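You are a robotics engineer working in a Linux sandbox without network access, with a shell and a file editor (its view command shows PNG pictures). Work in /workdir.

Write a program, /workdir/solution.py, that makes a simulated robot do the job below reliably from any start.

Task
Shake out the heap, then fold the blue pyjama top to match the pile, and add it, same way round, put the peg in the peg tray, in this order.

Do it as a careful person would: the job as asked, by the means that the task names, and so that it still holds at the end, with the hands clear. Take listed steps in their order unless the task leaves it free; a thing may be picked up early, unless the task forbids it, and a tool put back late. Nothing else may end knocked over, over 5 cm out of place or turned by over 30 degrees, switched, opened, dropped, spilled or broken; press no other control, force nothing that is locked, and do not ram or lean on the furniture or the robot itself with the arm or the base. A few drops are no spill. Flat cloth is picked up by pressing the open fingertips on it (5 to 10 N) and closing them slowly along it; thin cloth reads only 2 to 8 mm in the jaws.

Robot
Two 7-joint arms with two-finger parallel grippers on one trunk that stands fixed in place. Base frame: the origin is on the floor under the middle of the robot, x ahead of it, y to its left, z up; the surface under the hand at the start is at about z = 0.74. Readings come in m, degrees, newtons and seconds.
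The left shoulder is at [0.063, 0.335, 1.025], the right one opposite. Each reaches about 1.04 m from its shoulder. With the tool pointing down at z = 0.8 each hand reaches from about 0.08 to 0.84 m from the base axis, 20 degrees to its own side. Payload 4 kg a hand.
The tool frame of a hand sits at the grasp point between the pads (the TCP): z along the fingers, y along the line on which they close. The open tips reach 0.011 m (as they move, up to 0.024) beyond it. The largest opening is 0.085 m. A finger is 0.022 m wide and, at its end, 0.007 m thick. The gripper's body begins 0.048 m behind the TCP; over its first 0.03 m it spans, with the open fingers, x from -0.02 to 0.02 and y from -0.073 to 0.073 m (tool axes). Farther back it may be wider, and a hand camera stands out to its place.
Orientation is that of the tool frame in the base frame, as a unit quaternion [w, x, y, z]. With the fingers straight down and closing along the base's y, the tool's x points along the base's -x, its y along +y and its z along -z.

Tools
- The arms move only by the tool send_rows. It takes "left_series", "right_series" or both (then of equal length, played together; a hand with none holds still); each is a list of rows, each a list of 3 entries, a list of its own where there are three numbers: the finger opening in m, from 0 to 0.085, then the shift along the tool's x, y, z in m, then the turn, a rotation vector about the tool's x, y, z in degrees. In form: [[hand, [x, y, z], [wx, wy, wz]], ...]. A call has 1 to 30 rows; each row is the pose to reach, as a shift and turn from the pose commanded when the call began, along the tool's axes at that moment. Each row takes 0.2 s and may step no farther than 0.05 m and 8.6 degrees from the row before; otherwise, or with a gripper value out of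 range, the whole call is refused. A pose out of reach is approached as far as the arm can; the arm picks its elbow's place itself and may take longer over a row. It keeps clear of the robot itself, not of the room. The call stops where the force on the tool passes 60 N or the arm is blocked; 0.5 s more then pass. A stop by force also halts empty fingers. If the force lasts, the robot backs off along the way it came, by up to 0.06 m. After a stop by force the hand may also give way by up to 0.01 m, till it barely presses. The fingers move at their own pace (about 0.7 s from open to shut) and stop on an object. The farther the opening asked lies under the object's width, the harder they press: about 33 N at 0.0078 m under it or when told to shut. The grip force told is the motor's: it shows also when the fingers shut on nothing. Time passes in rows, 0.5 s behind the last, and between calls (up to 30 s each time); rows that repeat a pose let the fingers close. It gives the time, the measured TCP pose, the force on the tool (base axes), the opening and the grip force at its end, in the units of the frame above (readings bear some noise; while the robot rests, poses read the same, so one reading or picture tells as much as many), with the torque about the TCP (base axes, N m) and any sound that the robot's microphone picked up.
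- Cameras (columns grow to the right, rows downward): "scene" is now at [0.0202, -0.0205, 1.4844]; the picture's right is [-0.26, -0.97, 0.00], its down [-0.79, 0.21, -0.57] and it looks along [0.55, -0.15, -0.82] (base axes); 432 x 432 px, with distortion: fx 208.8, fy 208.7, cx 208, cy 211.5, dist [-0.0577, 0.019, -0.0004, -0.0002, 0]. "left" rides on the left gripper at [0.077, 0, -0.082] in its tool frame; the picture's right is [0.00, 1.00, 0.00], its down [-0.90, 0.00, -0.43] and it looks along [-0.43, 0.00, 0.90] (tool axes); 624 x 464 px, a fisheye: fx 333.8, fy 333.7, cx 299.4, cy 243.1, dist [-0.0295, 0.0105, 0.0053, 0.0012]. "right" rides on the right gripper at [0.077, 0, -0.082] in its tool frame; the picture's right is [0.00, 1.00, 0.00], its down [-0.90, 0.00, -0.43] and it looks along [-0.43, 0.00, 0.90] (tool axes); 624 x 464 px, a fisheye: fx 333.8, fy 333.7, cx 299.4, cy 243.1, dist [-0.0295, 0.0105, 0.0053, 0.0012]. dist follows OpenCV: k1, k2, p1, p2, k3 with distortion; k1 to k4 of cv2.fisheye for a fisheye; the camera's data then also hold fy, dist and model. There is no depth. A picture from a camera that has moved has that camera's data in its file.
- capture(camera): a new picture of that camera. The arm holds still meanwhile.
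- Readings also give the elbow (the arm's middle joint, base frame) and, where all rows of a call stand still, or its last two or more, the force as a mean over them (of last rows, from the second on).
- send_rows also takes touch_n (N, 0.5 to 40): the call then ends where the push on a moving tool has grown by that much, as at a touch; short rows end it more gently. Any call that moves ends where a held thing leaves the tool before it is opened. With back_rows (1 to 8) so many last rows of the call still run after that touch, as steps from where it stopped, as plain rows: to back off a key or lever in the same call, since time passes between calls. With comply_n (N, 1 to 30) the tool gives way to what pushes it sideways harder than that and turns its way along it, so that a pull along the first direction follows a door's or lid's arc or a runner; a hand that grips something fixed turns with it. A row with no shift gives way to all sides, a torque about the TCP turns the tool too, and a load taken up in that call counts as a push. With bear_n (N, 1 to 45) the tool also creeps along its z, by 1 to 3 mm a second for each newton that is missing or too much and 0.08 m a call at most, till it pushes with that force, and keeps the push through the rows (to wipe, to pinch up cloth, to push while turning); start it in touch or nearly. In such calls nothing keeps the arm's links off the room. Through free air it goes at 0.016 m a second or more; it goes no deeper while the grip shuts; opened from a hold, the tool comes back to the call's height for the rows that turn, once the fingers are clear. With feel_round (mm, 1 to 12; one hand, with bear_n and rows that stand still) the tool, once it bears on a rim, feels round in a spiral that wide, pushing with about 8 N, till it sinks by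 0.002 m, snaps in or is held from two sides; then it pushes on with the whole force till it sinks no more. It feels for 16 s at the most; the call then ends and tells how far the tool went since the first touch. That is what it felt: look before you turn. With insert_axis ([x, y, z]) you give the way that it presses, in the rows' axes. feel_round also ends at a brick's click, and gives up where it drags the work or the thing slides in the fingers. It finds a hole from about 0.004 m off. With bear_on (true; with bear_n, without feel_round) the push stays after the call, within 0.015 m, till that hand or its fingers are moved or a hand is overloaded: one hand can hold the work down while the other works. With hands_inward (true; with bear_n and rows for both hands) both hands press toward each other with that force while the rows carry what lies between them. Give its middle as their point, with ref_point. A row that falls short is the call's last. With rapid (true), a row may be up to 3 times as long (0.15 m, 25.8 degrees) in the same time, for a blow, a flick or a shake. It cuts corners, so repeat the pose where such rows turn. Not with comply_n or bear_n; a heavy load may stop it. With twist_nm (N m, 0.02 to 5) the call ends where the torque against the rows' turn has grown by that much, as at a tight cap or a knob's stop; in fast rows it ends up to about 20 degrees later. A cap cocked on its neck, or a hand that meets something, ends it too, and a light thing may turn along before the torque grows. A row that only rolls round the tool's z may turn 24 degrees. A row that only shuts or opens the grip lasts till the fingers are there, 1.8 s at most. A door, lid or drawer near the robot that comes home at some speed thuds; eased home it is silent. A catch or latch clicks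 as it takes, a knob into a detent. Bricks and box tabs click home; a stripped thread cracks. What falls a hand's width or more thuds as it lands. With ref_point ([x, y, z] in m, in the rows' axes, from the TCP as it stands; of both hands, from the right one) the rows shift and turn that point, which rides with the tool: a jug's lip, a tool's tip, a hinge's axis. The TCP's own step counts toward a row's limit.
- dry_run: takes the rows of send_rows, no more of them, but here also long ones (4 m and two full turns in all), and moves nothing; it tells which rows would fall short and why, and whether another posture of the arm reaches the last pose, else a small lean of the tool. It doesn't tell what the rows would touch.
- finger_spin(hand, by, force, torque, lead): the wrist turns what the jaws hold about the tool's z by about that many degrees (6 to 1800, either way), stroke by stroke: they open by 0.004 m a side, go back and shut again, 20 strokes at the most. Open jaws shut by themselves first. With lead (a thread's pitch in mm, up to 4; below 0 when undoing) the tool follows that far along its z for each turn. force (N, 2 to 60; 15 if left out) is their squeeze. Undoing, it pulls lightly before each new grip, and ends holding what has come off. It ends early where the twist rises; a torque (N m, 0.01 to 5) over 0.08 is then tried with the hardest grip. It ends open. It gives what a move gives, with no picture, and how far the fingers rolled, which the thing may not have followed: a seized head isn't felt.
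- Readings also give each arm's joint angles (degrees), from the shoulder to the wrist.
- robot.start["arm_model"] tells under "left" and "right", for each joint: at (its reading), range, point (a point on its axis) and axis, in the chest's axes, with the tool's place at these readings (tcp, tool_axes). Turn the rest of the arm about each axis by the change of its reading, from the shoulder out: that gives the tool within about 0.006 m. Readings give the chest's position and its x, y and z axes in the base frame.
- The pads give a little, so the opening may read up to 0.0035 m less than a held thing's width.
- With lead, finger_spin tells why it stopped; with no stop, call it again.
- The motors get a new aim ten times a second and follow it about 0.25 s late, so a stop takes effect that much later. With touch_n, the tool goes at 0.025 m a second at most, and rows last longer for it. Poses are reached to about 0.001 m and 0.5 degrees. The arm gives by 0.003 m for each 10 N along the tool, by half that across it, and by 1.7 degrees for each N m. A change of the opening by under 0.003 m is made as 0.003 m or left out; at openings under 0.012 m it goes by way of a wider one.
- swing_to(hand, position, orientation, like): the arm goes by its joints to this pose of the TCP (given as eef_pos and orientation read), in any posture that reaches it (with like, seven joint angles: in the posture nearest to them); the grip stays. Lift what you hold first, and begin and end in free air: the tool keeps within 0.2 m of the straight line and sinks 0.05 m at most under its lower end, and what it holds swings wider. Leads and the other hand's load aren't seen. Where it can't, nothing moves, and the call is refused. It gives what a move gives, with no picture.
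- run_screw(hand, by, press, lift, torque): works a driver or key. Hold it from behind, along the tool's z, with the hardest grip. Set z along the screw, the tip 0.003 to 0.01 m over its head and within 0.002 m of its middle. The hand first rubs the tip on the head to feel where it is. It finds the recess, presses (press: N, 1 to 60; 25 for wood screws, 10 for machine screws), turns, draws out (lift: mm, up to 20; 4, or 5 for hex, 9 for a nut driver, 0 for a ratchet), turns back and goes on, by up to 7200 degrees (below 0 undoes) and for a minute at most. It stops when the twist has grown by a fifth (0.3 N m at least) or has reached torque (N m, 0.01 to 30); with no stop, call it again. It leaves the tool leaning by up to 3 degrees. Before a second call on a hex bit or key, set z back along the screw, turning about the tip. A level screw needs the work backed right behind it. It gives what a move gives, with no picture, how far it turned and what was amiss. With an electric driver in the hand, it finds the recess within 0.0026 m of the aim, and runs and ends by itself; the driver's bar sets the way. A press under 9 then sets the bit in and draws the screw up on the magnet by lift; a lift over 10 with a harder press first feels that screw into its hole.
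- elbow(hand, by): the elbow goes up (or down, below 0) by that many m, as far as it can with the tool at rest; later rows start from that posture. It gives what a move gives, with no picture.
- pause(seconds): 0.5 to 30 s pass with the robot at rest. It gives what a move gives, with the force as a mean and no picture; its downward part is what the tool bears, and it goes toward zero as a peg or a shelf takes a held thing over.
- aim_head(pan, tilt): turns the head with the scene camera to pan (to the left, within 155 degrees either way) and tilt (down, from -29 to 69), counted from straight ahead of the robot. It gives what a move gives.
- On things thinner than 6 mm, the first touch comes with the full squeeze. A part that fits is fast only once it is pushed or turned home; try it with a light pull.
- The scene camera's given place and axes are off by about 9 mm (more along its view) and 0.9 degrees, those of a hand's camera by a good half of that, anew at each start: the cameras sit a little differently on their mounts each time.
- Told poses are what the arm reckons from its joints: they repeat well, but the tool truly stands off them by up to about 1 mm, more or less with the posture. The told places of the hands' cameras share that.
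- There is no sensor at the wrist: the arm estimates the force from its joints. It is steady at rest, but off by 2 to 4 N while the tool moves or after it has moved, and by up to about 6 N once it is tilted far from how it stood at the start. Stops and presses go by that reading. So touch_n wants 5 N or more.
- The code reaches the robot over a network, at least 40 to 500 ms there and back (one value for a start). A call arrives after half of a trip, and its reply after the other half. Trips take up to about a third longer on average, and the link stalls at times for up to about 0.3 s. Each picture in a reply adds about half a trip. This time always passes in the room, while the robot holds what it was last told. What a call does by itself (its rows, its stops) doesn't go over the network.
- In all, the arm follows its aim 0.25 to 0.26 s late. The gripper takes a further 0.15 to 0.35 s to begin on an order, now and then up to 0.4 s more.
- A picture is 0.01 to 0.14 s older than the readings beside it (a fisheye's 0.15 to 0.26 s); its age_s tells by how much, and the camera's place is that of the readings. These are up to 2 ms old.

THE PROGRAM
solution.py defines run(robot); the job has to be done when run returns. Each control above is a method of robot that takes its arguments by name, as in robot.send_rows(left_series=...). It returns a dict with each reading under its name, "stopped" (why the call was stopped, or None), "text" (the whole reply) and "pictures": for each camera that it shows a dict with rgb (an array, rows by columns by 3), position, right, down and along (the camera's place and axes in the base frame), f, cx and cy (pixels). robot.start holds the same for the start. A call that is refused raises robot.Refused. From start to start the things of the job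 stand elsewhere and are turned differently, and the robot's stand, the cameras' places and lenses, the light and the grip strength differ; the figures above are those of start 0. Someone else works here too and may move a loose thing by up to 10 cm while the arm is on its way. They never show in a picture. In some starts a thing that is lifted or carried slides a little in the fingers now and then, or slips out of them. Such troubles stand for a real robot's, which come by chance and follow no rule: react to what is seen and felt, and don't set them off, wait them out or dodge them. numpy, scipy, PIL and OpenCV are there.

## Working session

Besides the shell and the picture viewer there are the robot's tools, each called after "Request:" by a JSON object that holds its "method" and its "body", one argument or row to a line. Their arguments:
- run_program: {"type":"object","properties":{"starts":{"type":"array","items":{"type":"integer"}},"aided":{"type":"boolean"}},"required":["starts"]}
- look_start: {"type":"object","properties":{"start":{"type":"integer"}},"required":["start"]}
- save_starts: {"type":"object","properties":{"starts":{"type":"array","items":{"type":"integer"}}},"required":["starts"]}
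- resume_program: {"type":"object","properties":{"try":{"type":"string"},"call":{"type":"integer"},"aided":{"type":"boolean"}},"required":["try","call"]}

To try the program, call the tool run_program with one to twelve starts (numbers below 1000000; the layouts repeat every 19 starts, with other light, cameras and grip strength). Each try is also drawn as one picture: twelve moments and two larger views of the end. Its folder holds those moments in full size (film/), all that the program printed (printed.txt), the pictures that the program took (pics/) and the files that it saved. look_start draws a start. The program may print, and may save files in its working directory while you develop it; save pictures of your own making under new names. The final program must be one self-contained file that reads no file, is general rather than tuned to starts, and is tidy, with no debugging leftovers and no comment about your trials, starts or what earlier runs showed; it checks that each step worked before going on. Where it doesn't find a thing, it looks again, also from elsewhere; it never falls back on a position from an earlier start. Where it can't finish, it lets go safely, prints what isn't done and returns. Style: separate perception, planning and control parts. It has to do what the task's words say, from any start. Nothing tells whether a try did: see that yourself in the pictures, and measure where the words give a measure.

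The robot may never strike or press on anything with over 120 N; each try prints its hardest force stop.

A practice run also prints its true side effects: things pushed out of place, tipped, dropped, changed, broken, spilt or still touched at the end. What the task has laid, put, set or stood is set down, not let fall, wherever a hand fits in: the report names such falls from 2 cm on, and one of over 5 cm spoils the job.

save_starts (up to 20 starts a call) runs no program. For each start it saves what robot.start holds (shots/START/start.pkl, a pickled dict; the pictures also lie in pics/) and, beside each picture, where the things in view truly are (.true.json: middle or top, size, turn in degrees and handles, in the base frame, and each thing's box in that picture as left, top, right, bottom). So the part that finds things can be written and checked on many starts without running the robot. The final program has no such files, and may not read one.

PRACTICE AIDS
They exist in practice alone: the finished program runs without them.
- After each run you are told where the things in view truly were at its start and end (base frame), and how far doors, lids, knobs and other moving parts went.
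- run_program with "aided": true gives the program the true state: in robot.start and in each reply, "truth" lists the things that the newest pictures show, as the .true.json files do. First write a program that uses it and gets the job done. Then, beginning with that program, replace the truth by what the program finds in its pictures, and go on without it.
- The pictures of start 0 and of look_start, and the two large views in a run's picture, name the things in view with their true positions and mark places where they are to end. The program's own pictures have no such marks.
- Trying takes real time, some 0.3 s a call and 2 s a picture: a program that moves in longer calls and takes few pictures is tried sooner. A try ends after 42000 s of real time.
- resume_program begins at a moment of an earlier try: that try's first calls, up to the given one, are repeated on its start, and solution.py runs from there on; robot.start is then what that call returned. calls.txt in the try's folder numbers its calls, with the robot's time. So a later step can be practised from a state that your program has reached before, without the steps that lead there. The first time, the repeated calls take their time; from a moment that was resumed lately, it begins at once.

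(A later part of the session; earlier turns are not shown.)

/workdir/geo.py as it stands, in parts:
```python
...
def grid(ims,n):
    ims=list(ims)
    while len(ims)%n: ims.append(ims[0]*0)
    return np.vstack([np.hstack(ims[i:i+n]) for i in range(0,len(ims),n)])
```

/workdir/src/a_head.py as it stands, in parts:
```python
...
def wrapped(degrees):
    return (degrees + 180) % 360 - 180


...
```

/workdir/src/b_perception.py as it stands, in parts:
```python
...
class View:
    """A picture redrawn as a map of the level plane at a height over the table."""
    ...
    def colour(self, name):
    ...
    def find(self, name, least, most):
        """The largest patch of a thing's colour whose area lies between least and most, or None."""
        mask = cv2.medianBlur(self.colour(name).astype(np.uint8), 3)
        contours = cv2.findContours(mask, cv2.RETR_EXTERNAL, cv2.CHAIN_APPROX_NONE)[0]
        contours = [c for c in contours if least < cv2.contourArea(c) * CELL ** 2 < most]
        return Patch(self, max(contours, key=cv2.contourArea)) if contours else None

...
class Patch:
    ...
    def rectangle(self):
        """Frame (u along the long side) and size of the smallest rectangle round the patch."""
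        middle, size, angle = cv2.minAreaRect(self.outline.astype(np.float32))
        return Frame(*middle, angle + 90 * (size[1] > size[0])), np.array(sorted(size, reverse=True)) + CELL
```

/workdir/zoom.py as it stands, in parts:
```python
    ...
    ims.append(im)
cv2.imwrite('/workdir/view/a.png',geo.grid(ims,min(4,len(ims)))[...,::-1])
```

```bash
cd /workdir && cat runs/015_start15/log.txt | cut -c1-330; cat > sv.py <<'E'
import pickle,sys,glob,cv2,numpy as np,geo
exec(''.join(open(f).read() for f in sorted(glob.glob('src/[a-c]_*.py'))))
def load(run): return pickle.load(open(glob.glob(f'runs/{run}/survey.pkl')[0],'rb'))
E
python3 - <<'E'
from sv import *
d=load('015*'); print(d['truth'])
ims=[]
for k in d:
    if k=='truth': continue
    v=View(d[k]); im=v.rgb.copy(); im[~v.seen]//=3
    for n,c in (('top',(0,0,255)),('pile',(255,255,0)),('peg',(255,0,0)),('tray',(0,255,255))):
        cs=cv2.findContours(v.colour(n).astype(np.uint8),cv2.RETR_LIST,cv2.CHAIN_APPROX_NONE)[0]; cv2.drawContours(im,cs,-1,c,1)
    cv2.putText(im,k,(5,20),0,0.7,(255,255,255),2); ims.append(cv2.resize(im,None,fx=.8,fy=.8,interpolation=cv2.INTER_AREA))
cv2.imwrite('view/a.png',geo.grid(ims,3)[...,::-1])
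E
```

```text
#1 swing_to 9s t=13.1 | L p[0.376,-0.012,1.098] f[0.5,0.2,0.0] w0.0851 q[48,21,1,71,0,88,133] | R p[0.467,-0.41,1.146] f[-0.9,-0.6,-0.4] w0.0851 q[-35,10,-17,80,-11,85,110]
#2 cap right {"top_z": 0.851, "own_corners": [[0.626, 0.055, 0.741], [0.554, 0.047, 0.741], [0.498, 0.149, 0.741], [0.602, -0.026, 0.741]], "lies_open": 0.2, "neck": [0.463, 0.073, 0.745]}
#3 swing_to 3s t=17.5 | L p[0.483,0.16,1.231] f[1.4,0.0,0.0] w0.0851 q[11,4,-8,72,-3,81,72] | R p[0.467,-0.41,1.146] f[-0.1,-0.1,0.2] w0.0851 q[-35,10,-17,80,-11,85,110]
#4 cap left {"top_z": 0.851, "own_corners": [[0.626, 0.055, 0.741], [0.554, 0.047, 0.741], [0.498, 0.149, 0.741], [0.602, -0.026, 0.741]], "lies_open": 0.2, "neck": [0.463, 0.073, 0.745]}
#5 swing_to 7s t=28.2 | L p[0.532,-0.006,1.095] f[0.1,1.2,-0.5] w0.0851 q[40,44,-4,33,13,107,-109] | R p[0.467,-0.41,1.146] f[-0.3,0.9,0.1] w0.0851 q[-35,10,-17,80,-11,85,110]
#6 cap left {"top_z": 0.851, "own_corners": [[0.626, 0.055, 0.741], [0.554, 0.047, 0.741], [0.498, 0.149, 0.741], [0.602, -0.026, 0.741]], "lies_open": 0.2, "neck": [0.463, 0.073, 0.745]}
#7 swing_to 7s t=39.5 | L p[0.573,0.106,1.095] f[0.6,-0.5,-1.2] w0.0851 q[11,37,-16,48,-1,96,86] | R p[0.467,-0.41,1.146] f[0.3,0.5,-0.2] w0.0851 q[-35,10,-17,80,-11,85,110]
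#8 cap left {"top_z": 0.851, "own_corners": [[0.626, 0.055, 0.741], [0.554, 0.047, 0.741], [0.498, 0.149, 0.741], [0.602, -0.026, 0.741]], "lies_open": 0.2, "neck": [0.463, 0.073, 0.745]}
#9 swing_to 2s t=42.0 | L p[0.532,0.21,1.23] f[1.3,-0.1,-1.2] w0.0851 q[-1,10,-13,66,-5,82,80] | R p[0.467,-0.41,1.146] f[-0.1,1.0,0.0] w0.0851 q[-35,10,-17,80,-11,85,110]
#10 cap left {"top_z": 0.851, "own_corners": [[0.626, 0.055, 0.741], [0.554, 0.047, 0.741], [0.498, 0.149, 0.741], [0.602, -0.026, 0.741]], "lies_open": 0.2, "neck": [0.463, 0.073, 0.745]}
#11 swing_to 7s t=53.6 | L p[0.532,0.209,1.231] f[1.0,-0.9,-0.7] w0.0851 q[-1,10,-13,66,-5,82,80] | R p[0.502,-0.236,1.094] f[-1.4,0.2,0.6] w0.0851 q[14,19,-8,76,14,86,-92]
#12 cap right {"top_z": 0.851, "own_corners": [[0.626, 0.055, 0.741], [0.554, 0.047, 0.741], [0.498, 0.149, 0.741], [0.602, -0.026, 0.741]], "lies_open": 0.2, "neck": [0.463, 0.073, 0.745]}
#13 swing_to 7s t=65.3 | L p[0.532,0.21,1.231] f[1.1,-1.1,-0.2] w0.0851 q[-1,10,-13,66,-5,82,80] | R p[0.543,-0.348,1.094] f[-1.1,-0.2,0.4] w0.0851 q[-17,29,-16,62,-3,95,113]
#14 cap right {"top_z": 0.851, "own_corners": [[0.626, 0.055, 0.741], [0.554, 0.047, 0.741], [0.498, 0.149, 0.741], [0.602, -0.026, 0.741]], "lies_open": 0.2, "neck": [0.463, 0.073, 0.745]}
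#15 swing_to 1s t=67.4 | L p[0.532,0.209,1.231] f[1.3,-0.7,-0.5] w0.0851 q[-1,10,-13,66,-5,82,80] | R p[0.659,-0.402,1.096] f[-2.3,-0.6,-0.7] w0.0851 q[-20,37,-16,47,-3,88,99]
#16 cap right {"top_z": 0.851, "own_corners": [[0.626, 0.055, 0.741], [0.554, 0.047, 0.741], [0.498, 0.149, 0.741], [0.602, -0.026, 0.741]], "lies_open": 0.2, "neck": [0.463, 0.073, 0.745]}
{'blue pyjama top': {'name': 'blue pyjama top', 'centre': [0.547, 0.051, 0.772], 'corners': [[0.618, -0.049, 0.744], [0.648, 0.0, 0.744], [0.499, 0.168, 0.748], [0.448, 0.095, 0.742]], 'top_z': 0.851, 'own_corners': [[0.626, 0.055, 0.741], [0.554, 0.047, 0.741], [0.498, 0.149, 0.741], [0.602, -0.026, 0.741]], 'lies_open': 0.2, 'neck': [0.463, 0.073, 0.745]}, 'peg': {'name': 'peg', 'centre': [0.439, -0.577, 0.748], 'size': [0.078, 0.02, 0.016], 'yaw': 28.0, 'tilt': 0, 'foot_top_z': [0.74, 0.756]}, 'peg tray': {'name': 'peg tray', 'centre': [0.632, -0.561, 0.755], 'size': [0.1, 0.13, 0.03], 'yaw': 40.0, 'tilt': 0, 'foot_top_z': [0.74, 0.77]}, 'folded yellow pyjama top': {'name': 'folded yellow pyjama top', 'centre': [0.535, -0.298, 0.779], 'size': [0.189, 0.229, 0.021], 'yaw': -70.0, 'tilt': 0, 'foot_top_z': [0.769, 0.79]}, 'folded green pyjama top': {'name': 'folded green pyjama top', 'centre': [0.533, -0.293, 0.758], 'size': [0.189, 0.229, 0.021], 'yaw': -73.0, 'tilt': 0, 'foot_top_z': [0.746, 0.77]}, 'linen board': {'name': 'linen board', 'centre': [0.532, -0.296, 0.744], 'size': [0.24, 0.28, 0.008], 'yaw': -71.0, 'tilt': 0, 'foot_top_z': [0.74, 0.748]}}
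```

View /workdir/view/a.png

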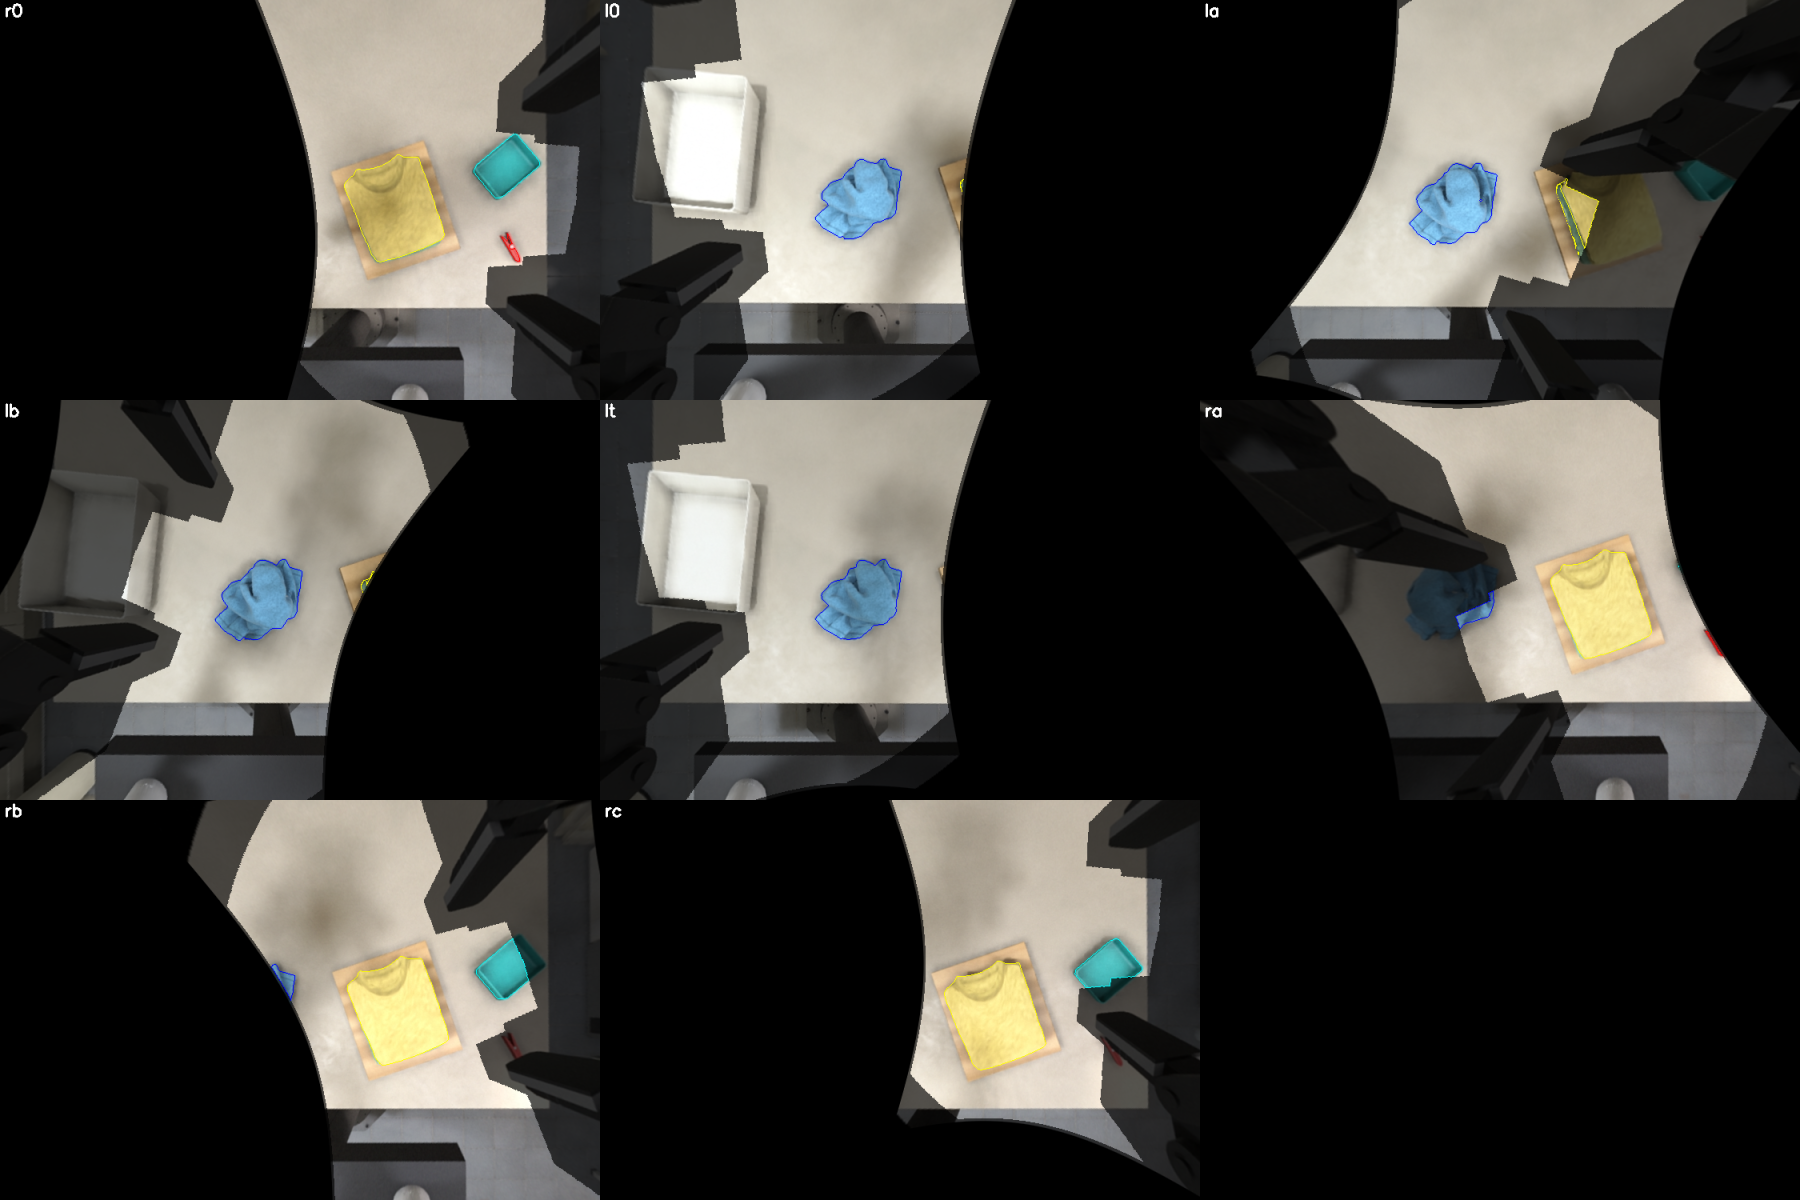

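Request:
{"method": "run_program", "body": {
  "starts": [0,1,4,6,9,11,17,18]
}}

```text
start 0: the program ran to its end; ended at 0 s after 0 calls; force stops 0; side effects: none; picture: runs/016_start0/film.png
truly, at the start (base frame, m): blue pyjama top middle [0.447, 0.101, 0.772], its own corners (two of the hem, then the upper outer ends) [[0.526, 0.105, 0.741], [0.454, 0.097, 0.741], [0.398, 0.199, 0.741], [0.502, 0.024, 0.741]], the middle of its top edge [0.363, 0.123, 0.745], 20% lying open; peg middle [0.334, -0.508, 0.748], turned -99.0 degrees; peg tray top [0.687, -0.39, 0.744], turned -86.0 degrees; folded yellow pyjama top middle [0.373, -0.324, 0.779], turned -88.0 degrees; folded green pyjama top middle [0.371, -0.321, 0.758], turned -91.0 degrees; linen board middle [0.37, -0.321, 0.744], turned -89.0 degrees; peg tray middle [0.687, -0.39, 0.755], turned -86.0 degrees
truly, at the end (base frame, m): blue pyjama top middle [0.447, 0.101, 0.772], its own corners (two of the hem, then the upper outer ends) [[0.526, 0.105, 0.741], [0.454, 0.097, 0.741], [0.398, 0.199, 0.741], [0.502, 0.024, 0.741]], the middle of its top edge [0.363, 0.123, 0.745], 20% lying open; peg middle [0.334, -0.508, 0.748], turned -99.0 degrees; peg tray top [0.687, -0.39, 0.744], turned -86.0 degrees; folded yellow pyjama top middle [0.373, -0.324, 0.779], turned -88.0 degrees; folded green pyjama top middle [0.371, -0.321, 0.758], turned -91.0 degrees; linen board middle [0.37, -0.321, 0.744], turned -89.0 degrees; peg tray middle [0.687, -0.39, 0.755], turned -86.0 degrees
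CRASH KeyError('truth')

start 1: the program ran to its end; ended at 0 s after 0 calls; force stops 0; side effects: none; picture: runs/016_start1/film.png
truly, at the start (base frame, m): blue pyjama top middle [0.453, 0.069, 0.772], its own corners (two of the hem, then the upper outer ends) [[0.374, 0.065, 0.741], [0.446, 0.073, 0.741], [0.502, -0.029, 0.741], [0.398, 0.146, 0.741]], the middle of its top edge [0.537, 0.046, 0.745], 20% lying open; peg middle [0.357, -0.557, 0.748], turned -153.0 degrees; peg tray top [0.716, -0.579, 0.744], turned -104.0 degrees; folded yellow pyjama top middle [0.362, -0.292, 0.779], turned -92.0 degrees; folded green pyjama top middle [0.36, -0.291, 0.758], turned -95.0 degrees; peg tray middle [0.716, -0.579, 0.755], turned -104.0 degrees; linen board middle [0.359, -0.289, 0.744], turned -93.0 degrees
truly, at the end (base frame, m): blue pyjama top middle [0.453, 0.069, 0.772], its own corners (two of the hem, then the upper outer ends) [[0.374, 0.065, 0.741], [0.446, 0.073, 0.741], [0.502, -0.029, 0.741], [0.398, 0.146, 0.741]], the middle of its top edge [0.537, 0.046, 0.745], 20% lying open; peg middle [0.357, -0.557, 0.748], turned -153.0 degrees; peg tray top [0.716, -0.579, 0.744], turned -104.0 degrees; folded yellow pyjama top middle [0.362, -0.292, 0.779], turned -92.0 degrees; folded green pyjama top middle [0.36, -0.291, 0.758], turned -95.0 degrees; peg tray middle [0.716, -0.579, 0.755], turned -104.0 degrees; linen board middle [0.359, -0.289, 0.744], turned -93.0 degrees
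CRASH KeyError('truth')

start 4: the program ran to its end; ended at 0 s after 0 calls; force stops 0; side effects: none; picture: runs/016_start4/film.png
truly, at the start (base frame, m): blue pyjama top middle [0.453, 0.019, 0.772], its own corners (two of the hem, then the upper outer ends) [[0.374, 0.015, 0.741], [0.446, 0.023, 0.741], [0.502, -0.079, 0.741], [0.398, 0.096, 0.741]], the middle of its top edge [0.537, -0.003, 0.745], 20% lying open; peg middle [0.343, -0.613, 0.748], turned 98.0 degrees; peg tray top [0.622, -0.575, 0.744], turned -52.0 degrees; folded yellow pyjama top middle [0.37, -0.339, 0.779], turned -94.0 degrees; folded green pyjama top middle [0.368, -0.34, 0.758], turned -97.0 degrees; linen board middle [0.367, -0.336, 0.744], turned -96.0 degrees; peg tray middle [0.622, -0.575, 0.755], turned -52.0 degrees
truly, at the end (base frame, m): blue pyjama top middle [0.453, 0.019, 0.772], its own corners (two of the hem, then the upper outer ends) [[0.374, 0.015, 0.741], [0.446, 0.023, 0.741], [0.502, -0.079, 0.741], [0.398, 0.096, 0.741]], the middle of its top edge [0.537, -0.003, 0.745], 20% lying open; peg middle [0.343, -0.613, 0.748], turned 98.0 degrees; peg tray top [0.622, -0.575, 0.744], turned -52.0 degrees; folded yellow pyjama top middle [0.37, -0.339, 0.779], turned -94.0 degrees; folded green pyjama top middle [0.368, -0.34, 0.758], turned -97.0 degrees; linen board middle [0.367, -0.336, 0.744], turned -96.0 degrees; peg tray middle [0.622, -0.575, 0.755], turned -52.0 degrees
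CRASH KeyError('truth')

start 6: the program ran to its end; ended at 0 s after 0 calls; force stops 0; side effects: none; picture: runs/016_start6/film.png
truly, at the start (base frame, m): blue pyjama top middle [0.503, 0.019, 0.772], its own corners (two of the hem, then the upper outer ends) [[0.424, 0.015, 0.741], [0.496, 0.023, 0.741], [0.552, -0.079, 0.741], [0.448, 0.096, 0.741]], the middle of its top edge [0.587, -0.003, 0.745], 20% lying open; peg middle [0.35, -0.56, 0.748], turned 142.0 degrees; peg tray top [0.572, -0.573, 0.744], turned -97.0 degrees; peg tray middle [0.572, -0.573, 0.755], turned -97.0 degrees; folded yellow pyjama top middle [0.455, -0.29, 0.779], turned -104.0 degrees; folded green pyjama top middle [0.454, -0.288, 0.758], turned -107.0 degrees; linen board middle [0.453, -0.287, 0.744], turned -105.0 degrees
truly, at the end (base frame, m): blue pyjama top middle [0.503, 0.019, 0.772], its own corners (two of the hem, then the upper outer ends) [[0.424, 0.015, 0.741], [0.496, 0.023, 0.741], [0.552, -0.079, 0.741], [0.448, 0.096, 0.741]], the middle of its top edge [0.587, -0.003, 0.745], 20% lying open; peg middle [0.35, -0.56, 0.748], turned 142.0 degrees; peg tray top [0.572, -0.573, 0.744], turned -97.0 degrees; peg tray middle [0.572, -0.573, 0.755], turned -97.0 degrees; folded yellow pyjama top middle [0.455, -0.29, 0.779], turned -104.0 degrees; folded green pyjama top middle [0.454, -0.288, 0.758], turned -107.0 degrees; linen board middle [0.453, -0.287, 0.744], turned -105.0 degrees
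CRASH KeyError('truth')

start 9: the program ran to its end; ended at 0 s after 0 calls; force stops 0; side effects: none; picture: runs/016_start9/film.png
truly, at the start (base frame, m): blue pyjama top middle [0.447, 0.051, 0.772], its own corners (two of the hem, then the upper outer ends) [[0.526, 0.055, 0.741], [0.454, 0.047, 0.741], [0.398, 0.149, 0.741], [0.502, -0.026, 0.741]], the middle of its top edge [0.363, 0.073, 0.745], 20% lying open; peg middle [0.485, -0.608, 0.748], turned -39.0 degrees; peg tray top [0.692, -0.58, 0.744], turned -88.0 degrees; folded yellow pyjama top middle [0.373, -0.249, 0.779], turned -101.0 degrees; folded green pyjama top middle [0.371, -0.249, 0.758], turned -103.0 degrees; peg tray middle [0.692, -0.58, 0.755], turned -88.0 degrees; linen board middle [0.371, -0.246, 0.744], turned -102.0 degrees
truly, at the end (base frame, m): blue pyjama top middle [0.447, 0.051, 0.772], its own corners (two of the hem, then the upper outer ends) [[0.526, 0.055, 0.741], [0.454, 0.047, 0.741], [0.398, 0.149, 0.741], [0.502, -0.026, 0.741]], the middle of its top edge [0.363, 0.073, 0.745], 20% lying open; peg middle [0.485, -0.608, 0.748], turned -39.0 degrees; peg tray top [0.692, -0.58, 0.744], turned -88.0 degrees; folded yellow pyjama top middle [0.373, -0.249, 0.779], turned -101.0 degrees; folded green pyjama top middle [0.371, -0.249, 0.758], turned -103.0 degrees; peg tray middle [0.692, -0.58, 0.755], turned -88.0 degrees; linen board middle [0.371, -0.246, 0.744], turned -102.0 degrees
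CRASH KeyError('truth')

start 11: the program ran to its end; ended at 0 s after 0 calls; force stops 0; side effects: none; picture: runs/016_start11/film.png
truly, at the start (base frame, m): blue pyjama top middle [0.497, 0.151, 0.772], its own corners (two of the hem, then the upper outer ends) [[0.576, 0.155, 0.741], [0.504, 0.147, 0.741], [0.448, 0.249, 0.741], [0.552, 0.074, 0.741]], the middle of its top edge [0.413, 0.173, 0.745], 20% lying open; peg middle [0.432, -0.453, 0.748], turned -28.0 degrees; peg tray top [0.758, -0.454, 0.744], turned -88.0 degrees; folded yellow pyjama top middle [0.462, -0.16, 0.779], turned -101.0 degrees; folded green pyjama top middle [0.46, -0.16, 0.758], turned -104.0 degrees; linen board middle [0.46, -0.157, 0.744], turned -102.0 degrees; peg tray middle [0.758, -0.454, 0.755], turned -88.0 degrees
truly, at the end (base frame, m): blue pyjama top middle [0.497, 0.151, 0.772], its own corners (two of the hem, then the upper outer ends) [[0.576, 0.155, 0.741], [0.504, 0.147, 0.741], [0.448, 0.249, 0.741], [0.552, 0.074, 0.741]], the middle of its top edge [0.413, 0.173, 0.745], 20% lying open; peg middle [0.432, -0.453, 0.748], turned -28.0 degrees; peg tray top [0.758, -0.454, 0.744], turned -88.0 degrees; folded yellow pyjama top middle [0.462, -0.16, 0.779], turned -101.0 degrees; folded green pyjama top middle [0.46, -0.16, 0.758], turned -104.0 degrees; linen board middle [0.46, -0.157, 0.744], turned -102.0 degrees; peg tray middle [0.758, -0.454, 0.755], turned -88.0 degrees
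CRASH KeyError('truth')

start 17: the program ran to its end; ended at 0 s after 0 calls; force stops 0; side effects: none; picture: runs/016_start17/film.png
truly, at the start (base frame, m): blue pyjama top middle [0.547, 0.151, 0.772], its own corners (two of the hem, then the upper outer ends) [[0.626, 0.155, 0.741], [0.554, 0.147, 0.741], [0.498, 0.249, 0.741], [0.602, 0.074, 0.741]], the middle of its top edge [0.463, 0.173, 0.745], 20% lying open; peg middle [0.557, -0.414, 0.748], turned -157.0 degrees; peg tray top [0.702, -0.41, 0.744], turned -78.0 degrees; folded yellow pyjama top middle [0.478, -0.181, 0.779], turned -76.0 degrees; folded green pyjama top middle [0.477, -0.172, 0.758], turned -78.0 degrees; linen board middle [0.475, -0.179, 0.744], turned -77.0 degrees; peg tray middle [0.702, -0.41, 0.755], turned -78.0 degrees
truly, at the end (base frame, m): blue pyjama top middle [0.547, 0.151, 0.772], its own corners (two of the hem, then the upper outer ends) [[0.626, 0.155, 0.741], [0.554, 0.147, 0.741], [0.498, 0.249, 0.741], [0.602, 0.074, 0.741]], the middle of its top edge [0.463, 0.173, 0.745], 20% lying open; peg middle [0.557, -0.414, 0.748], turned -157.0 degrees; peg tray top [0.702, -0.41, 0.744], turned -78.0 degrees; folded yellow pyjama top middle [0.478, -0.181, 0.779], turned -76.0 degrees; folded green pyjama top middle [0.477, -0.172, 0.758], turned -78.0 degrees; linen board middle [0.475, -0.179, 0.744], turned -77.0 degrees; peg tray middle [0.702, -0.41, 0.755], turned -78.0 degrees
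CRASH KeyError('truth')

start 18: the program ran to its end; ended at 0 s after 0 calls; force stops 0; side effects: none; picture: runs/016_start18/film.png
truly, at the start (base frame, m): blue pyjama top middle [0.447, 0.101, 0.772], its own corners (two of the hem, then the upper outer ends) [[0.526, 0.105, 0.741], [0.454, 0.097, 0.741], [0.398, 0.199, 0.741], [0.502, 0.024, 0.741]], the middle of its top edge [0.363, 0.123, 0.745], 20% lying open; peg middle [0.352, -0.468, 0.748], turned 24.0 degrees; peg tray top [0.569, -0.513, 0.744], turned 44.0 degrees; folded yellow pyjama top middle [0.412, -0.226, 0.779], turned -62.0 degrees; folded green pyjama top middle [0.408, -0.227, 0.758], turned -64.0 degrees; peg tray middle [0.569, -0.513, 0.755], turned 44.0 degrees; linen board middle [0.408, -0.224, 0.744], turned -63.0 degrees
truly, at the end (base frame, m): blue pyjama top middle [0.447, 0.101, 0.772], its own corners (two of the hem, then the upper outer ends) [[0.526, 0.105, 0.741], [0.454, 0.097, 0.741], [0.398, 0.199, 0.741], [0.502, 0.024, 0.741]], the middle of its top edge [0.363, 0.123, 0.745], 20% lying open; peg middle [0.352, -0.468, 0.748], turned 24.0 degrees; peg tray top [0.569, -0.513, 0.744], turned 44.0 degrees; folded yellow pyjama top middle [0.412, -0.226, 0.779], turned -62.0 degrees; folded green pyjama top middle [0.408, -0.227, 0.758], turned -64.0 degrees; peg tray middle [0.569, -0.513, 0.755], turned 44.0 degrees; linen board middle [0.408, -0.224, 0.744], turned -63.0 degrees
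CRASH KeyError('truth')
```

Request:
{"method": "run_program", "body": {
  "starts": [19,1,23,6,28,11,17,37],
  "aided": true
}}

```text
start 19: the program ran to its end; ended at 60 s after 16 calls; force stops 0; side effects: none; picture: runs/017_start19/film.png
truly, at the start (base frame, m): blue pyjama top middle [0.447, 0.101, 0.772], its own corners (two of the hem, then the upper outer ends) [[0.526, 0.105, 0.741], [0.454, 0.097, 0.741], [0.398, 0.199, 0.741], [0.502, 0.024, 0.741]], the middle of its top edge [0.363, 0.123, 0.745], 20% lying open; peg middle [0.334, -0.508, 0.748], turned -99.0 degrees; peg tray top [0.687, -0.39, 0.744], turned -86.0 degrees; folded yellow pyjama top middle [0.373, -0.324, 0.779], turned -88.0 degrees; folded green pyjama top middle [0.371, -0.321, 0.758], turned -91.0 degrees; linen board middle [0.37, -0.321, 0.744], turned -89.0 degrees
truly, at the end (base frame, m): blue pyjama top middle [0.447, 0.101, 0.772], its own corners (two of the hem, then the upper outer ends) [[0.526, 0.105, 0.741], [0.454, 0.097, 0.741], [0.398, 0.199, 0.741], [0.502, 0.024, 0.741]], the middle of its top edge [0.363, 0.123, 0.745], 20% lying open; peg middle [0.334, -0.508, 0.748], turned -99.0 degrees; peg tray top [0.687, -0.39, 0.744], turned -86.0 degrees; folded yellow pyjama top middle [0.373, -0.324, 0.779], turned -88.0 degrees; folded green pyjama top middle [0.371, -0.321, 0.758], turned -91.0 degrees; peg tray middle [0.687, -0.39, 0.755], turned -86.0 degrees; linen board middle [0.37, -0.321, 0.744], turned -89.0 degrees

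start 1: the program ran to its end; ended at 67 s after 16 calls; force stops 0; side effects: none; picture: runs/017_start1/film.png
truly, at the start (base frame, m): blue pyjama top middle [0.453, 0.069, 0.772], its own corners (two of the hem, then the upper outer ends) [[0.374, 0.065, 0.741], [0.446, 0.073, 0.741], [0.502, -0.029, 0.741], [0.398, 0.146, 0.741]], the middle of its top edge [0.537, 0.046, 0.745], 20% lying open; peg middle [0.357, -0.557, 0.748], turned -153.0 degrees; peg tray top [0.716, -0.579, 0.744], turned -104.0 degrees; folded yellow pyjama top middle [0.362, -0.292, 0.779], turned -92.0 degrees; folded green pyjama top middle [0.36, -0.291, 0.758], turned -95.0 degrees; peg tray middle [0.716, -0.579, 0.755], turned -104.0 degrees; linen board middle [0.359, -0.289, 0.744], turned -93.0 degrees
truly, at the end (base frame, m): blue pyjama top middle [0.453, 0.069, 0.772], its own corners (two of the hem, then the upper outer ends) [[0.374, 0.065, 0.741], [0.446, 0.073, 0.741], [0.502, -0.029, 0.741], [0.398, 0.146, 0.741]], the middle of its top edge [0.537, 0.046, 0.745], 20% lying open; peg middle [0.357, -0.557, 0.748], turned -153.0 degrees; peg tray top [0.716, -0.579, 0.744], turned -104.0 degrees; folded yellow pyjama top middle [0.362, -0.292, 0.779], turned -92.0 degrees; folded green pyjama top middle [0.36, -0.291, 0.758], turned -95.0 degrees; linen board middle [0.359, -0.289, 0.744], turned -93.0 degrees; peg tray middle [0.716, -0.579, 0.755], turned -104.0 degrees

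start 23: the program ran to its end; ended at 72 s after 16 calls; force stops 0; side effects: none; picture: runs/017_start23/film.png
truly, at the start (base frame, m): blue pyjama top middle [0.453, 0.019, 0.772], its own corners (two of the hem, then the upper outer ends) [[0.374, 0.015, 0.741], [0.446, 0.023, 0.741], [0.502, -0.079, 0.741], [0.398, 0.096, 0.741]], the middle of its top edge [0.537, -0.004, 0.745], 20% lying open; peg middle [0.343, -0.613, 0.748], turned 98.0 degrees; peg tray top [0.621, -0.576, 0.744], turned -52.0 degrees; folded yellow pyjama top middle [0.369, -0.339, 0.779], turned -94.0 degrees; folded green pyjama top middle [0.368, -0.34, 0.758], turned -97.0 degrees; linen board middle [0.367, -0.336, 0.744], turned -96.0 degrees; peg tray middle [0.621, -0.576, 0.755], turned -52.0 degrees
truly, at the end (base frame, m): blue pyjama top middle [0.453, 0.019, 0.772], its own corners (two of the hem, then the upper outer ends) [[0.374, 0.015, 0.741], [0.446, 0.023, 0.741], [0.502, -0.079, 0.741], [0.398, 0.096, 0.741]], the middle of its top edge [0.537, -0.004, 0.745], 20% lying open; peg middle [0.343, -0.613, 0.748], turned 98.0 degrees; peg tray top [0.621, -0.576, 0.744], turned -52.0 degrees; folded yellow pyjama top middle [0.369, -0.339, 0.779], turned -94.0 degrees; folded green pyjama top middle [0.368, -0.34, 0.758], turned -97.0 degrees; peg tray middle [0.621, -0.576, 0.755], turned -52.0 degrees; linen board middle [0.367, -0.336, 0.744], turned -96.0 degrees

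start 6: the program ran to its end; ended at 66 s after 16 calls; force stops 0; side effects: none; picture: runs/017_start6/film.png
truly, at the start (base frame, m): blue pyjama top middle [0.503, 0.019, 0.772], its own corners (two of the hem, then the upper outer ends) [[0.424, 0.015, 0.741], [0.496, 0.023, 0.741], [0.552, -0.079, 0.741], [0.448, 0.096, 0.741]], the middle of its top edge [0.587, -0.003, 0.745], 20% lying open; peg middle [0.35, -0.56, 0.748], turned 142.0 degrees; peg tray top [0.572, -0.573, 0.744], turned -97.0 degrees; peg tray middle [0.572, -0.573, 0.755], turned -97.0 degrees; folded yellow pyjama top middle [0.455, -0.29, 0.779], turned -104.0 degrees; folded green pyjama top middle [0.454, -0.288, 0.758], turned -107.0 degrees; linen board middle [0.453, -0.287, 0.744], turned -105.0 degrees
truly, at the end (base frame, m): blue pyjama top middle [0.503, 0.019, 0.772], its own corners (two of the hem, then the upper outer ends) [[0.424, 0.015, 0.741], [0.496, 0.023, 0.741], [0.552, -0.079, 0.741], [0.448, 0.096, 0.741]], the middle of its top edge [0.587, -0.003, 0.745], 20% lying open; peg middle [0.35, -0.56, 0.748], turned 142.0 degrees; peg tray top [0.572, -0.573, 0.744], turned -97.0 degrees; folded yellow pyjama top middle [0.455, -0.29, 0.779], turned -104.0 degrees; folded green pyjama top middle [0.454, -0.288, 0.758], turned -107.0 degrees; peg tray middle [0.572, -0.573, 0.755], turned -97.0 degrees; linen board middle [0.453, -0.287, 0.744], turned -105.0 degrees

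start 28: the program ran to its end; ended at 69 s after 16 calls; force stops 0; side effects: none; picture: runs/017_start28/film.png
truly, at the start (base frame, m): blue pyjama top middle [0.447, 0.051, 0.772], its own corners (two of the hem, then the upper outer ends) [[0.526, 0.055, 0.741], [0.454, 0.047, 0.741], [0.398, 0.149, 0.741], [0.502, -0.026, 0.741]], the middle of its top edge [0.363, 0.073, 0.745], 20% lying open; peg middle [0.485, -0.609, 0.748], turned -39.0 degrees; peg tray top [0.691, -0.581, 0.744], turned -88.0 degrees; folded yellow pyjama top middle [0.373, -0.249, 0.779], turned -101.0 degrees; folded green pyjama top middle [0.371, -0.25, 0.758], turned -103.0 degrees; linen board middle [0.371, -0.246, 0.744], turned -102.0 degrees
truly, at the end (base frame, m): blue pyjama top middle [0.447, 0.051, 0.772], its own corners (two of the hem, then the upper outer ends) [[0.526, 0.055, 0.741], [0.454, 0.047, 0.741], [0.398, 0.149, 0.741], [0.502, -0.026, 0.741]], the middle of its top edge [0.363, 0.073, 0.745], 20% lying open; peg middle [0.485, -0.609, 0.748], turned -39.0 degrees; peg tray top [0.691, -0.581, 0.744], turned -88.0 degrees; folded yellow pyjama top middle [0.373, -0.249, 0.779], turned -101.0 degrees; folded green pyjama top middle [0.371, -0.25, 0.758], turned -103.0 degrees; linen board middle [0.371, -0.246, 0.744], turned -102.0 degrees

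start 11: the program ran to its end; ended at 67 s after 16 calls; force stops 0; side effects: none; picture: runs/017_start11/film.png
truly, at the start (base frame, m): blue pyjama top middle [0.497, 0.151, 0.772], its own corners (two of the hem, then the upper outer ends) [[0.576, 0.155, 0.741], [0.504, 0.147, 0.741], [0.448, 0.249, 0.741], [0.552, 0.074, 0.741]], the middle of its top edge [0.413, 0.173, 0.745], 20% lying open; peg middle [0.432, -0.453, 0.748], turned -28.0 degrees; peg tray top [0.758, -0.454, 0.744], turned -88.0 degrees; folded yellow pyjama top middle [0.462, -0.16, 0.779], turned -101.0 degrees; folded green pyjama top middle [0.46, -0.16, 0.758], turned -104.0 degrees; linen board middle [0.46, -0.157, 0.744], turned -102.0 degrees; peg tray middle [0.758, -0.454, 0.755], turned -88.0 degrees
truly, at the end (base frame, m): blue pyjama top middle [0.497, 0.151, 0.772], its own corners (two of the hem, then the upper outer ends) [[0.576, 0.155, 0.741], [0.504, 0.147, 0.741], [0.448, 0.249, 0.741], [0.552, 0.074, 0.741]], the middle of its top edge [0.413, 0.173, 0.745], 20% lying open; peg middle [0.432, -0.453, 0.748], turned -28.0 degrees; peg tray top [0.758, -0.454, 0.744], turned -88.0 degrees; folded yellow pyjama top middle [0.462, -0.16, 0.779], turned -101.0 degrees; folded green pyjama top middle [0.46, -0.16, 0.758], turned -104.0 degrees; linen board middle [0.46, -0.157, 0.744], turned -102.0 degrees; peg tray middle [0.758, -0.454, 0.755], turned -88.0 degrees

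start 17: the program ran to its end; ended at 57 s after 16 calls; force stops 0; side effects: none; picture: runs/017_start17/film.png
truly, at the start (base frame, m): blue pyjama top middle [0.547, 0.151, 0.772], its own corners (two of the hem, then the upper outer ends) [[0.626, 0.155, 0.741], [0.554, 0.147, 0.741], [0.498, 0.249, 0.741], [0.602, 0.074, 0.741]], the middle of its top edge [0.463, 0.173, 0.745], 20% lying open; peg middle [0.557, -0.414, 0.748], turned -157.0 degrees; peg tray top [0.702, -0.41, 0.744], turned -78.0 degrees; folded yellow pyjama top middle [0.478, -0.181, 0.779], turned -76.0 degrees; folded green pyjama top middle [0.477, -0.172, 0.758], turned -78.0 degrees; linen board middle [0.475, -0.179, 0.744], turned -77.0 degrees; peg tray middle [0.702, -0.41, 0.755], turned -78.0 degrees
truly, at the end (base frame, m): blue pyjama top middle [0.547, 0.151, 0.772], its own corners (two of the hem, then the upper outer ends) [[0.626, 0.155, 0.741], [0.554, 0.147, 0.741], [0.498, 0.249, 0.741], [0.602, 0.074, 0.741]], the middle of its top edge [0.463, 0.173, 0.745], 20% lying open; peg middle [0.557, -0.414, 0.748], turned -157.0 degrees; peg tray top [0.702, -0.41, 0.744], turned -78.0 degrees; folded yellow pyjama top middle [0.478, -0.181, 0.779], turned -76.0 degrees; peg tray middle [0.702, -0.41, 0.755], turned -78.0 degrees; folded green pyjama top middle [0.477, -0.172, 0.758], turned -78.0 degrees; linen board middle [0.475, -0.179, 0.744], turned -77.0 degrees

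start 37: the program ran to its end; ended at 67 s after 16 calls; force stops 0; side effects: none; picture: runs/017_start37/film.png
truly, at the start (base frame, m): blue pyjama top middle [0.447, 0.101, 0.772], its own corners (two of the hem, then the upper outer ends) [[0.526, 0.105, 0.741], [0.454, 0.097, 0.741], [0.398, 0.199, 0.741], [0.502, 0.024, 0.741]], the middle of its top edge [0.363, 0.123, 0.745], 20% lying open; peg middle [0.352, -0.468, 0.748], turned 24.0 degrees; peg tray top [0.569, -0.513, 0.744], turned 44.0 degrees; peg tray middle [0.569, -0.513, 0.755], turned 44.0 degrees; folded yellow pyjama top middle [0.412, -0.226, 0.779], turned -62.0 degrees; folded green pyjama top middle [0.408, -0.227, 0.758], turned -64.0 degrees; linen board middle [0.408, -0.224, 0.744], turned -63.0 degrees
truly, at the end (base frame, m): blue pyjama top middle [0.447, 0.101, 0.772], its own corners (two of the hem, then the upper outer ends) [[0.526, 0.105, 0.741], [0.454, 0.097, 0.741], [0.398, 0.199, 0.741], [0.502, 0.024, 0.741]], the middle of its top edge [0.363, 0.123, 0.745], 20% lying open; peg middle [0.352, -0.468, 0.748], turned 24.0 degrees; peg tray top [0.569, -0.513, 0.744], turned 44.0 degrees; folded yellow pyjama top middle [0.412, -0.226, 0.779], turned -62.0 degrees; folded green pyjama top middle [0.408, -0.227, 0.758], turned -64.0 degrees; peg tray middle [0.569, -0.513, 0.755], turned 44.0 degrees; linen board middle [0.408, -0.224, 0.744], turned -63.0 degrees
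```

```bash
cd /workdir && cat > t1.py <<'E'
from sv import *
ims=[]
for f in sorted(glob.glob('runs/01[57]*/survey.pkl')):
    d=pickle.load(open(f,'rb')); T=d['truth']; y=T['folded yellow pyjama top']
    out=[f.split('/')[1]]
    for a,b,n,h in (('la','lb','top',0.01),('ra','rb','pile',0.045)):
        pa,pb=View(d[a],h).find(n,0.005,1),View(d[b],h).find(n,0.005,1)
        out+=[n,pa.whole,pb.whole,((pa.middle-pb.middle)/2*1000).round(1), round(pa.area,4),round(pb.area,4)]
    for k in ('r0','ra','rb','rc'):
        p=View(d[k],0.045).find('pile',0.005,1); fr,sz=p.rectangle()
        out+=['\n   ',k,((fr.origin-y['centre'][:2])*1000).round(1),round(wrapped(2*(fr.angle-y['yaw']-90))/2,1),sz.round(3)]
    print(*out)
    for k in ('r0','lt'):
        v=View(d[k]); im=v.rgb.copy(); im[~v.seen]//=3
        for n,c in (('top',(0,0,255)),('pile',(255,255,0)),('peg',(255,0,0)),('tray',(0,255,255))):
            cs=cv2.findContours(v.colour(n).astype(np.uint8),cv2.RETR_LIST,cv2.CHAIN_APPROX_NONE)[0]; cv2.drawContours(im,cs,-1,c,1)
        im=im[50:470,290:] if k=='r0' else im[50:470,:460]
        ims.append(cv2.resize(im,None,fx=.65,fy=.65,interpolation=cv2.INTER_AREA))
cv2.imwrite('view/a.png',geo.grid(ims,6)[...,::-1])
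E
python3 t1.py
```

```text
015_start15 top True True [-4.6  6.7] 0.0293 0.0293 pile True True [ 7.5 -3.6] 0.0382 0.0383 
    r0 [-9.6  7.4] 0.6 [0.225 0.186] 
    ra [ 6.4 -3.7] 1.0 [0.227 0.187] 
    rb [-8.   3.5] 1.4 [0.227 0.187] 
    rc [-8.9  6.2] 0.7 [0.226 0.189]
017_start1 top True True [3.2 5.1] 0.0285 0.0283 pile True True [-5.3 -2.1] 0.0374 0.0373 
    r0 [3.3 0.7] 0.8 [0.222 0.184] 
    ra [-7.4 -0.9] 0.7 [0.223 0.184] 
    rb [3.3 3.3] 0.8 [0.222 0.184] 
    rc [5.3 0.6] 0.8 [0.221 0.184]
017_start11 top True True [-0.5  5.2] 0.0288 0.0288 pile True True [ 2.2 -5.9] 0.0364 0.0363 
    r0 [ -6.  -11.3] 0.2 [0.219 0.163] 
    ra [ 0.2 -5. ] 0.4 [0.22  0.183] 
    rb [-4.   6.7] 0.4 [0.22  0.182] 
    rc [1.9 2.9] 1.1 [0.218 0.183]
017_start17 top True True [9.8 3.4] 0.0292 0.0294 pile True True [5.  2.2] 0.0345 0.0346 
    r0 [-4.6 -9.1] -2.7 [0.218 0.173] 
    ra [4.4 1.7] 1.6 [0.215 0.177] 
    rb [-6.4 -2.3] 0.6 [0.215 0.178] 
    rc [ 2.1 -2.7] 0.9 [0.213 0.178]
017_start19 top True True [-3.5 -2.9] 0.0276 0.0276 pile True True [1.4 3.1] 0.0343 0.0342 
    r0 [ 2.3 -1.3] -0.7 [0.214 0.178] 
    ra [-0.3  4. ] 0.5 [0.213 0.177] 
    rb [-2.8 -1.1] -0.7 [0.212 0.177] 
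    rc [ 7.9 -4.4] 0.1 [0.213 0.176]
017_start23 top True True [2.4 0.2] 0.0283 0.0282 pile True True [-1.9 -6.9] 0.0361 0.0361 
    r0 [5.7 7.8] 0.2 [0.219 0.182] 
    ra [-3.6 -6.4] 0.3 [0.218 0.181] 
    rb [0.3 7.6] 0.3 [0.218 0.182] 
    rc [6.6 5.9] 0.3 [0.218 0.182]
017_start28 top True True [-2.1  8.8] 0.029 0.029 pile True True [ 2.8 -2.6] 0.0354 0.0355 
    r0 [-1.2  0.4] 1.3 [0.218 0.182] 
    ra [ 0.5 -1.1] 0.2 [0.216 0.182] 
    rb [-4.9  3.5] 1.1 [0.217 0.18 ] 
    rc [3.1 1.3] 1.1 [0.218 0.181]
017_start37 top True True [-1.5  8.8] 0.0293 0.0293 pile True True [ 4.  -5.1] 0.0349 0.0351 
    r0 [-1.6  4.4] -0.4 [0.217 0.182] 
    ra [ 2.2 -4.6] 0.2 [0.216 0.179] 
    rb [-5.   4.8] 1.3 [0.217 0.179] 
    rc [2.9 5.6] 0.2 [0.215 0.181]
017_start6 top True True [-4.8  6.1] 0.0297 0.0297 pile True True [5.4 2.1] 0.0362 0.0361 
    r0 [-5.7  0.1] -0.5 [0.219 0.182] 
    ra [4.3 1.2] -0.0 [0.219 0.182] 
    rb [-6.3 -2.9] -0.4 [0.22  0.182] 
    rc [0.4 0.4] -0.9 [0.219 0.182]
```

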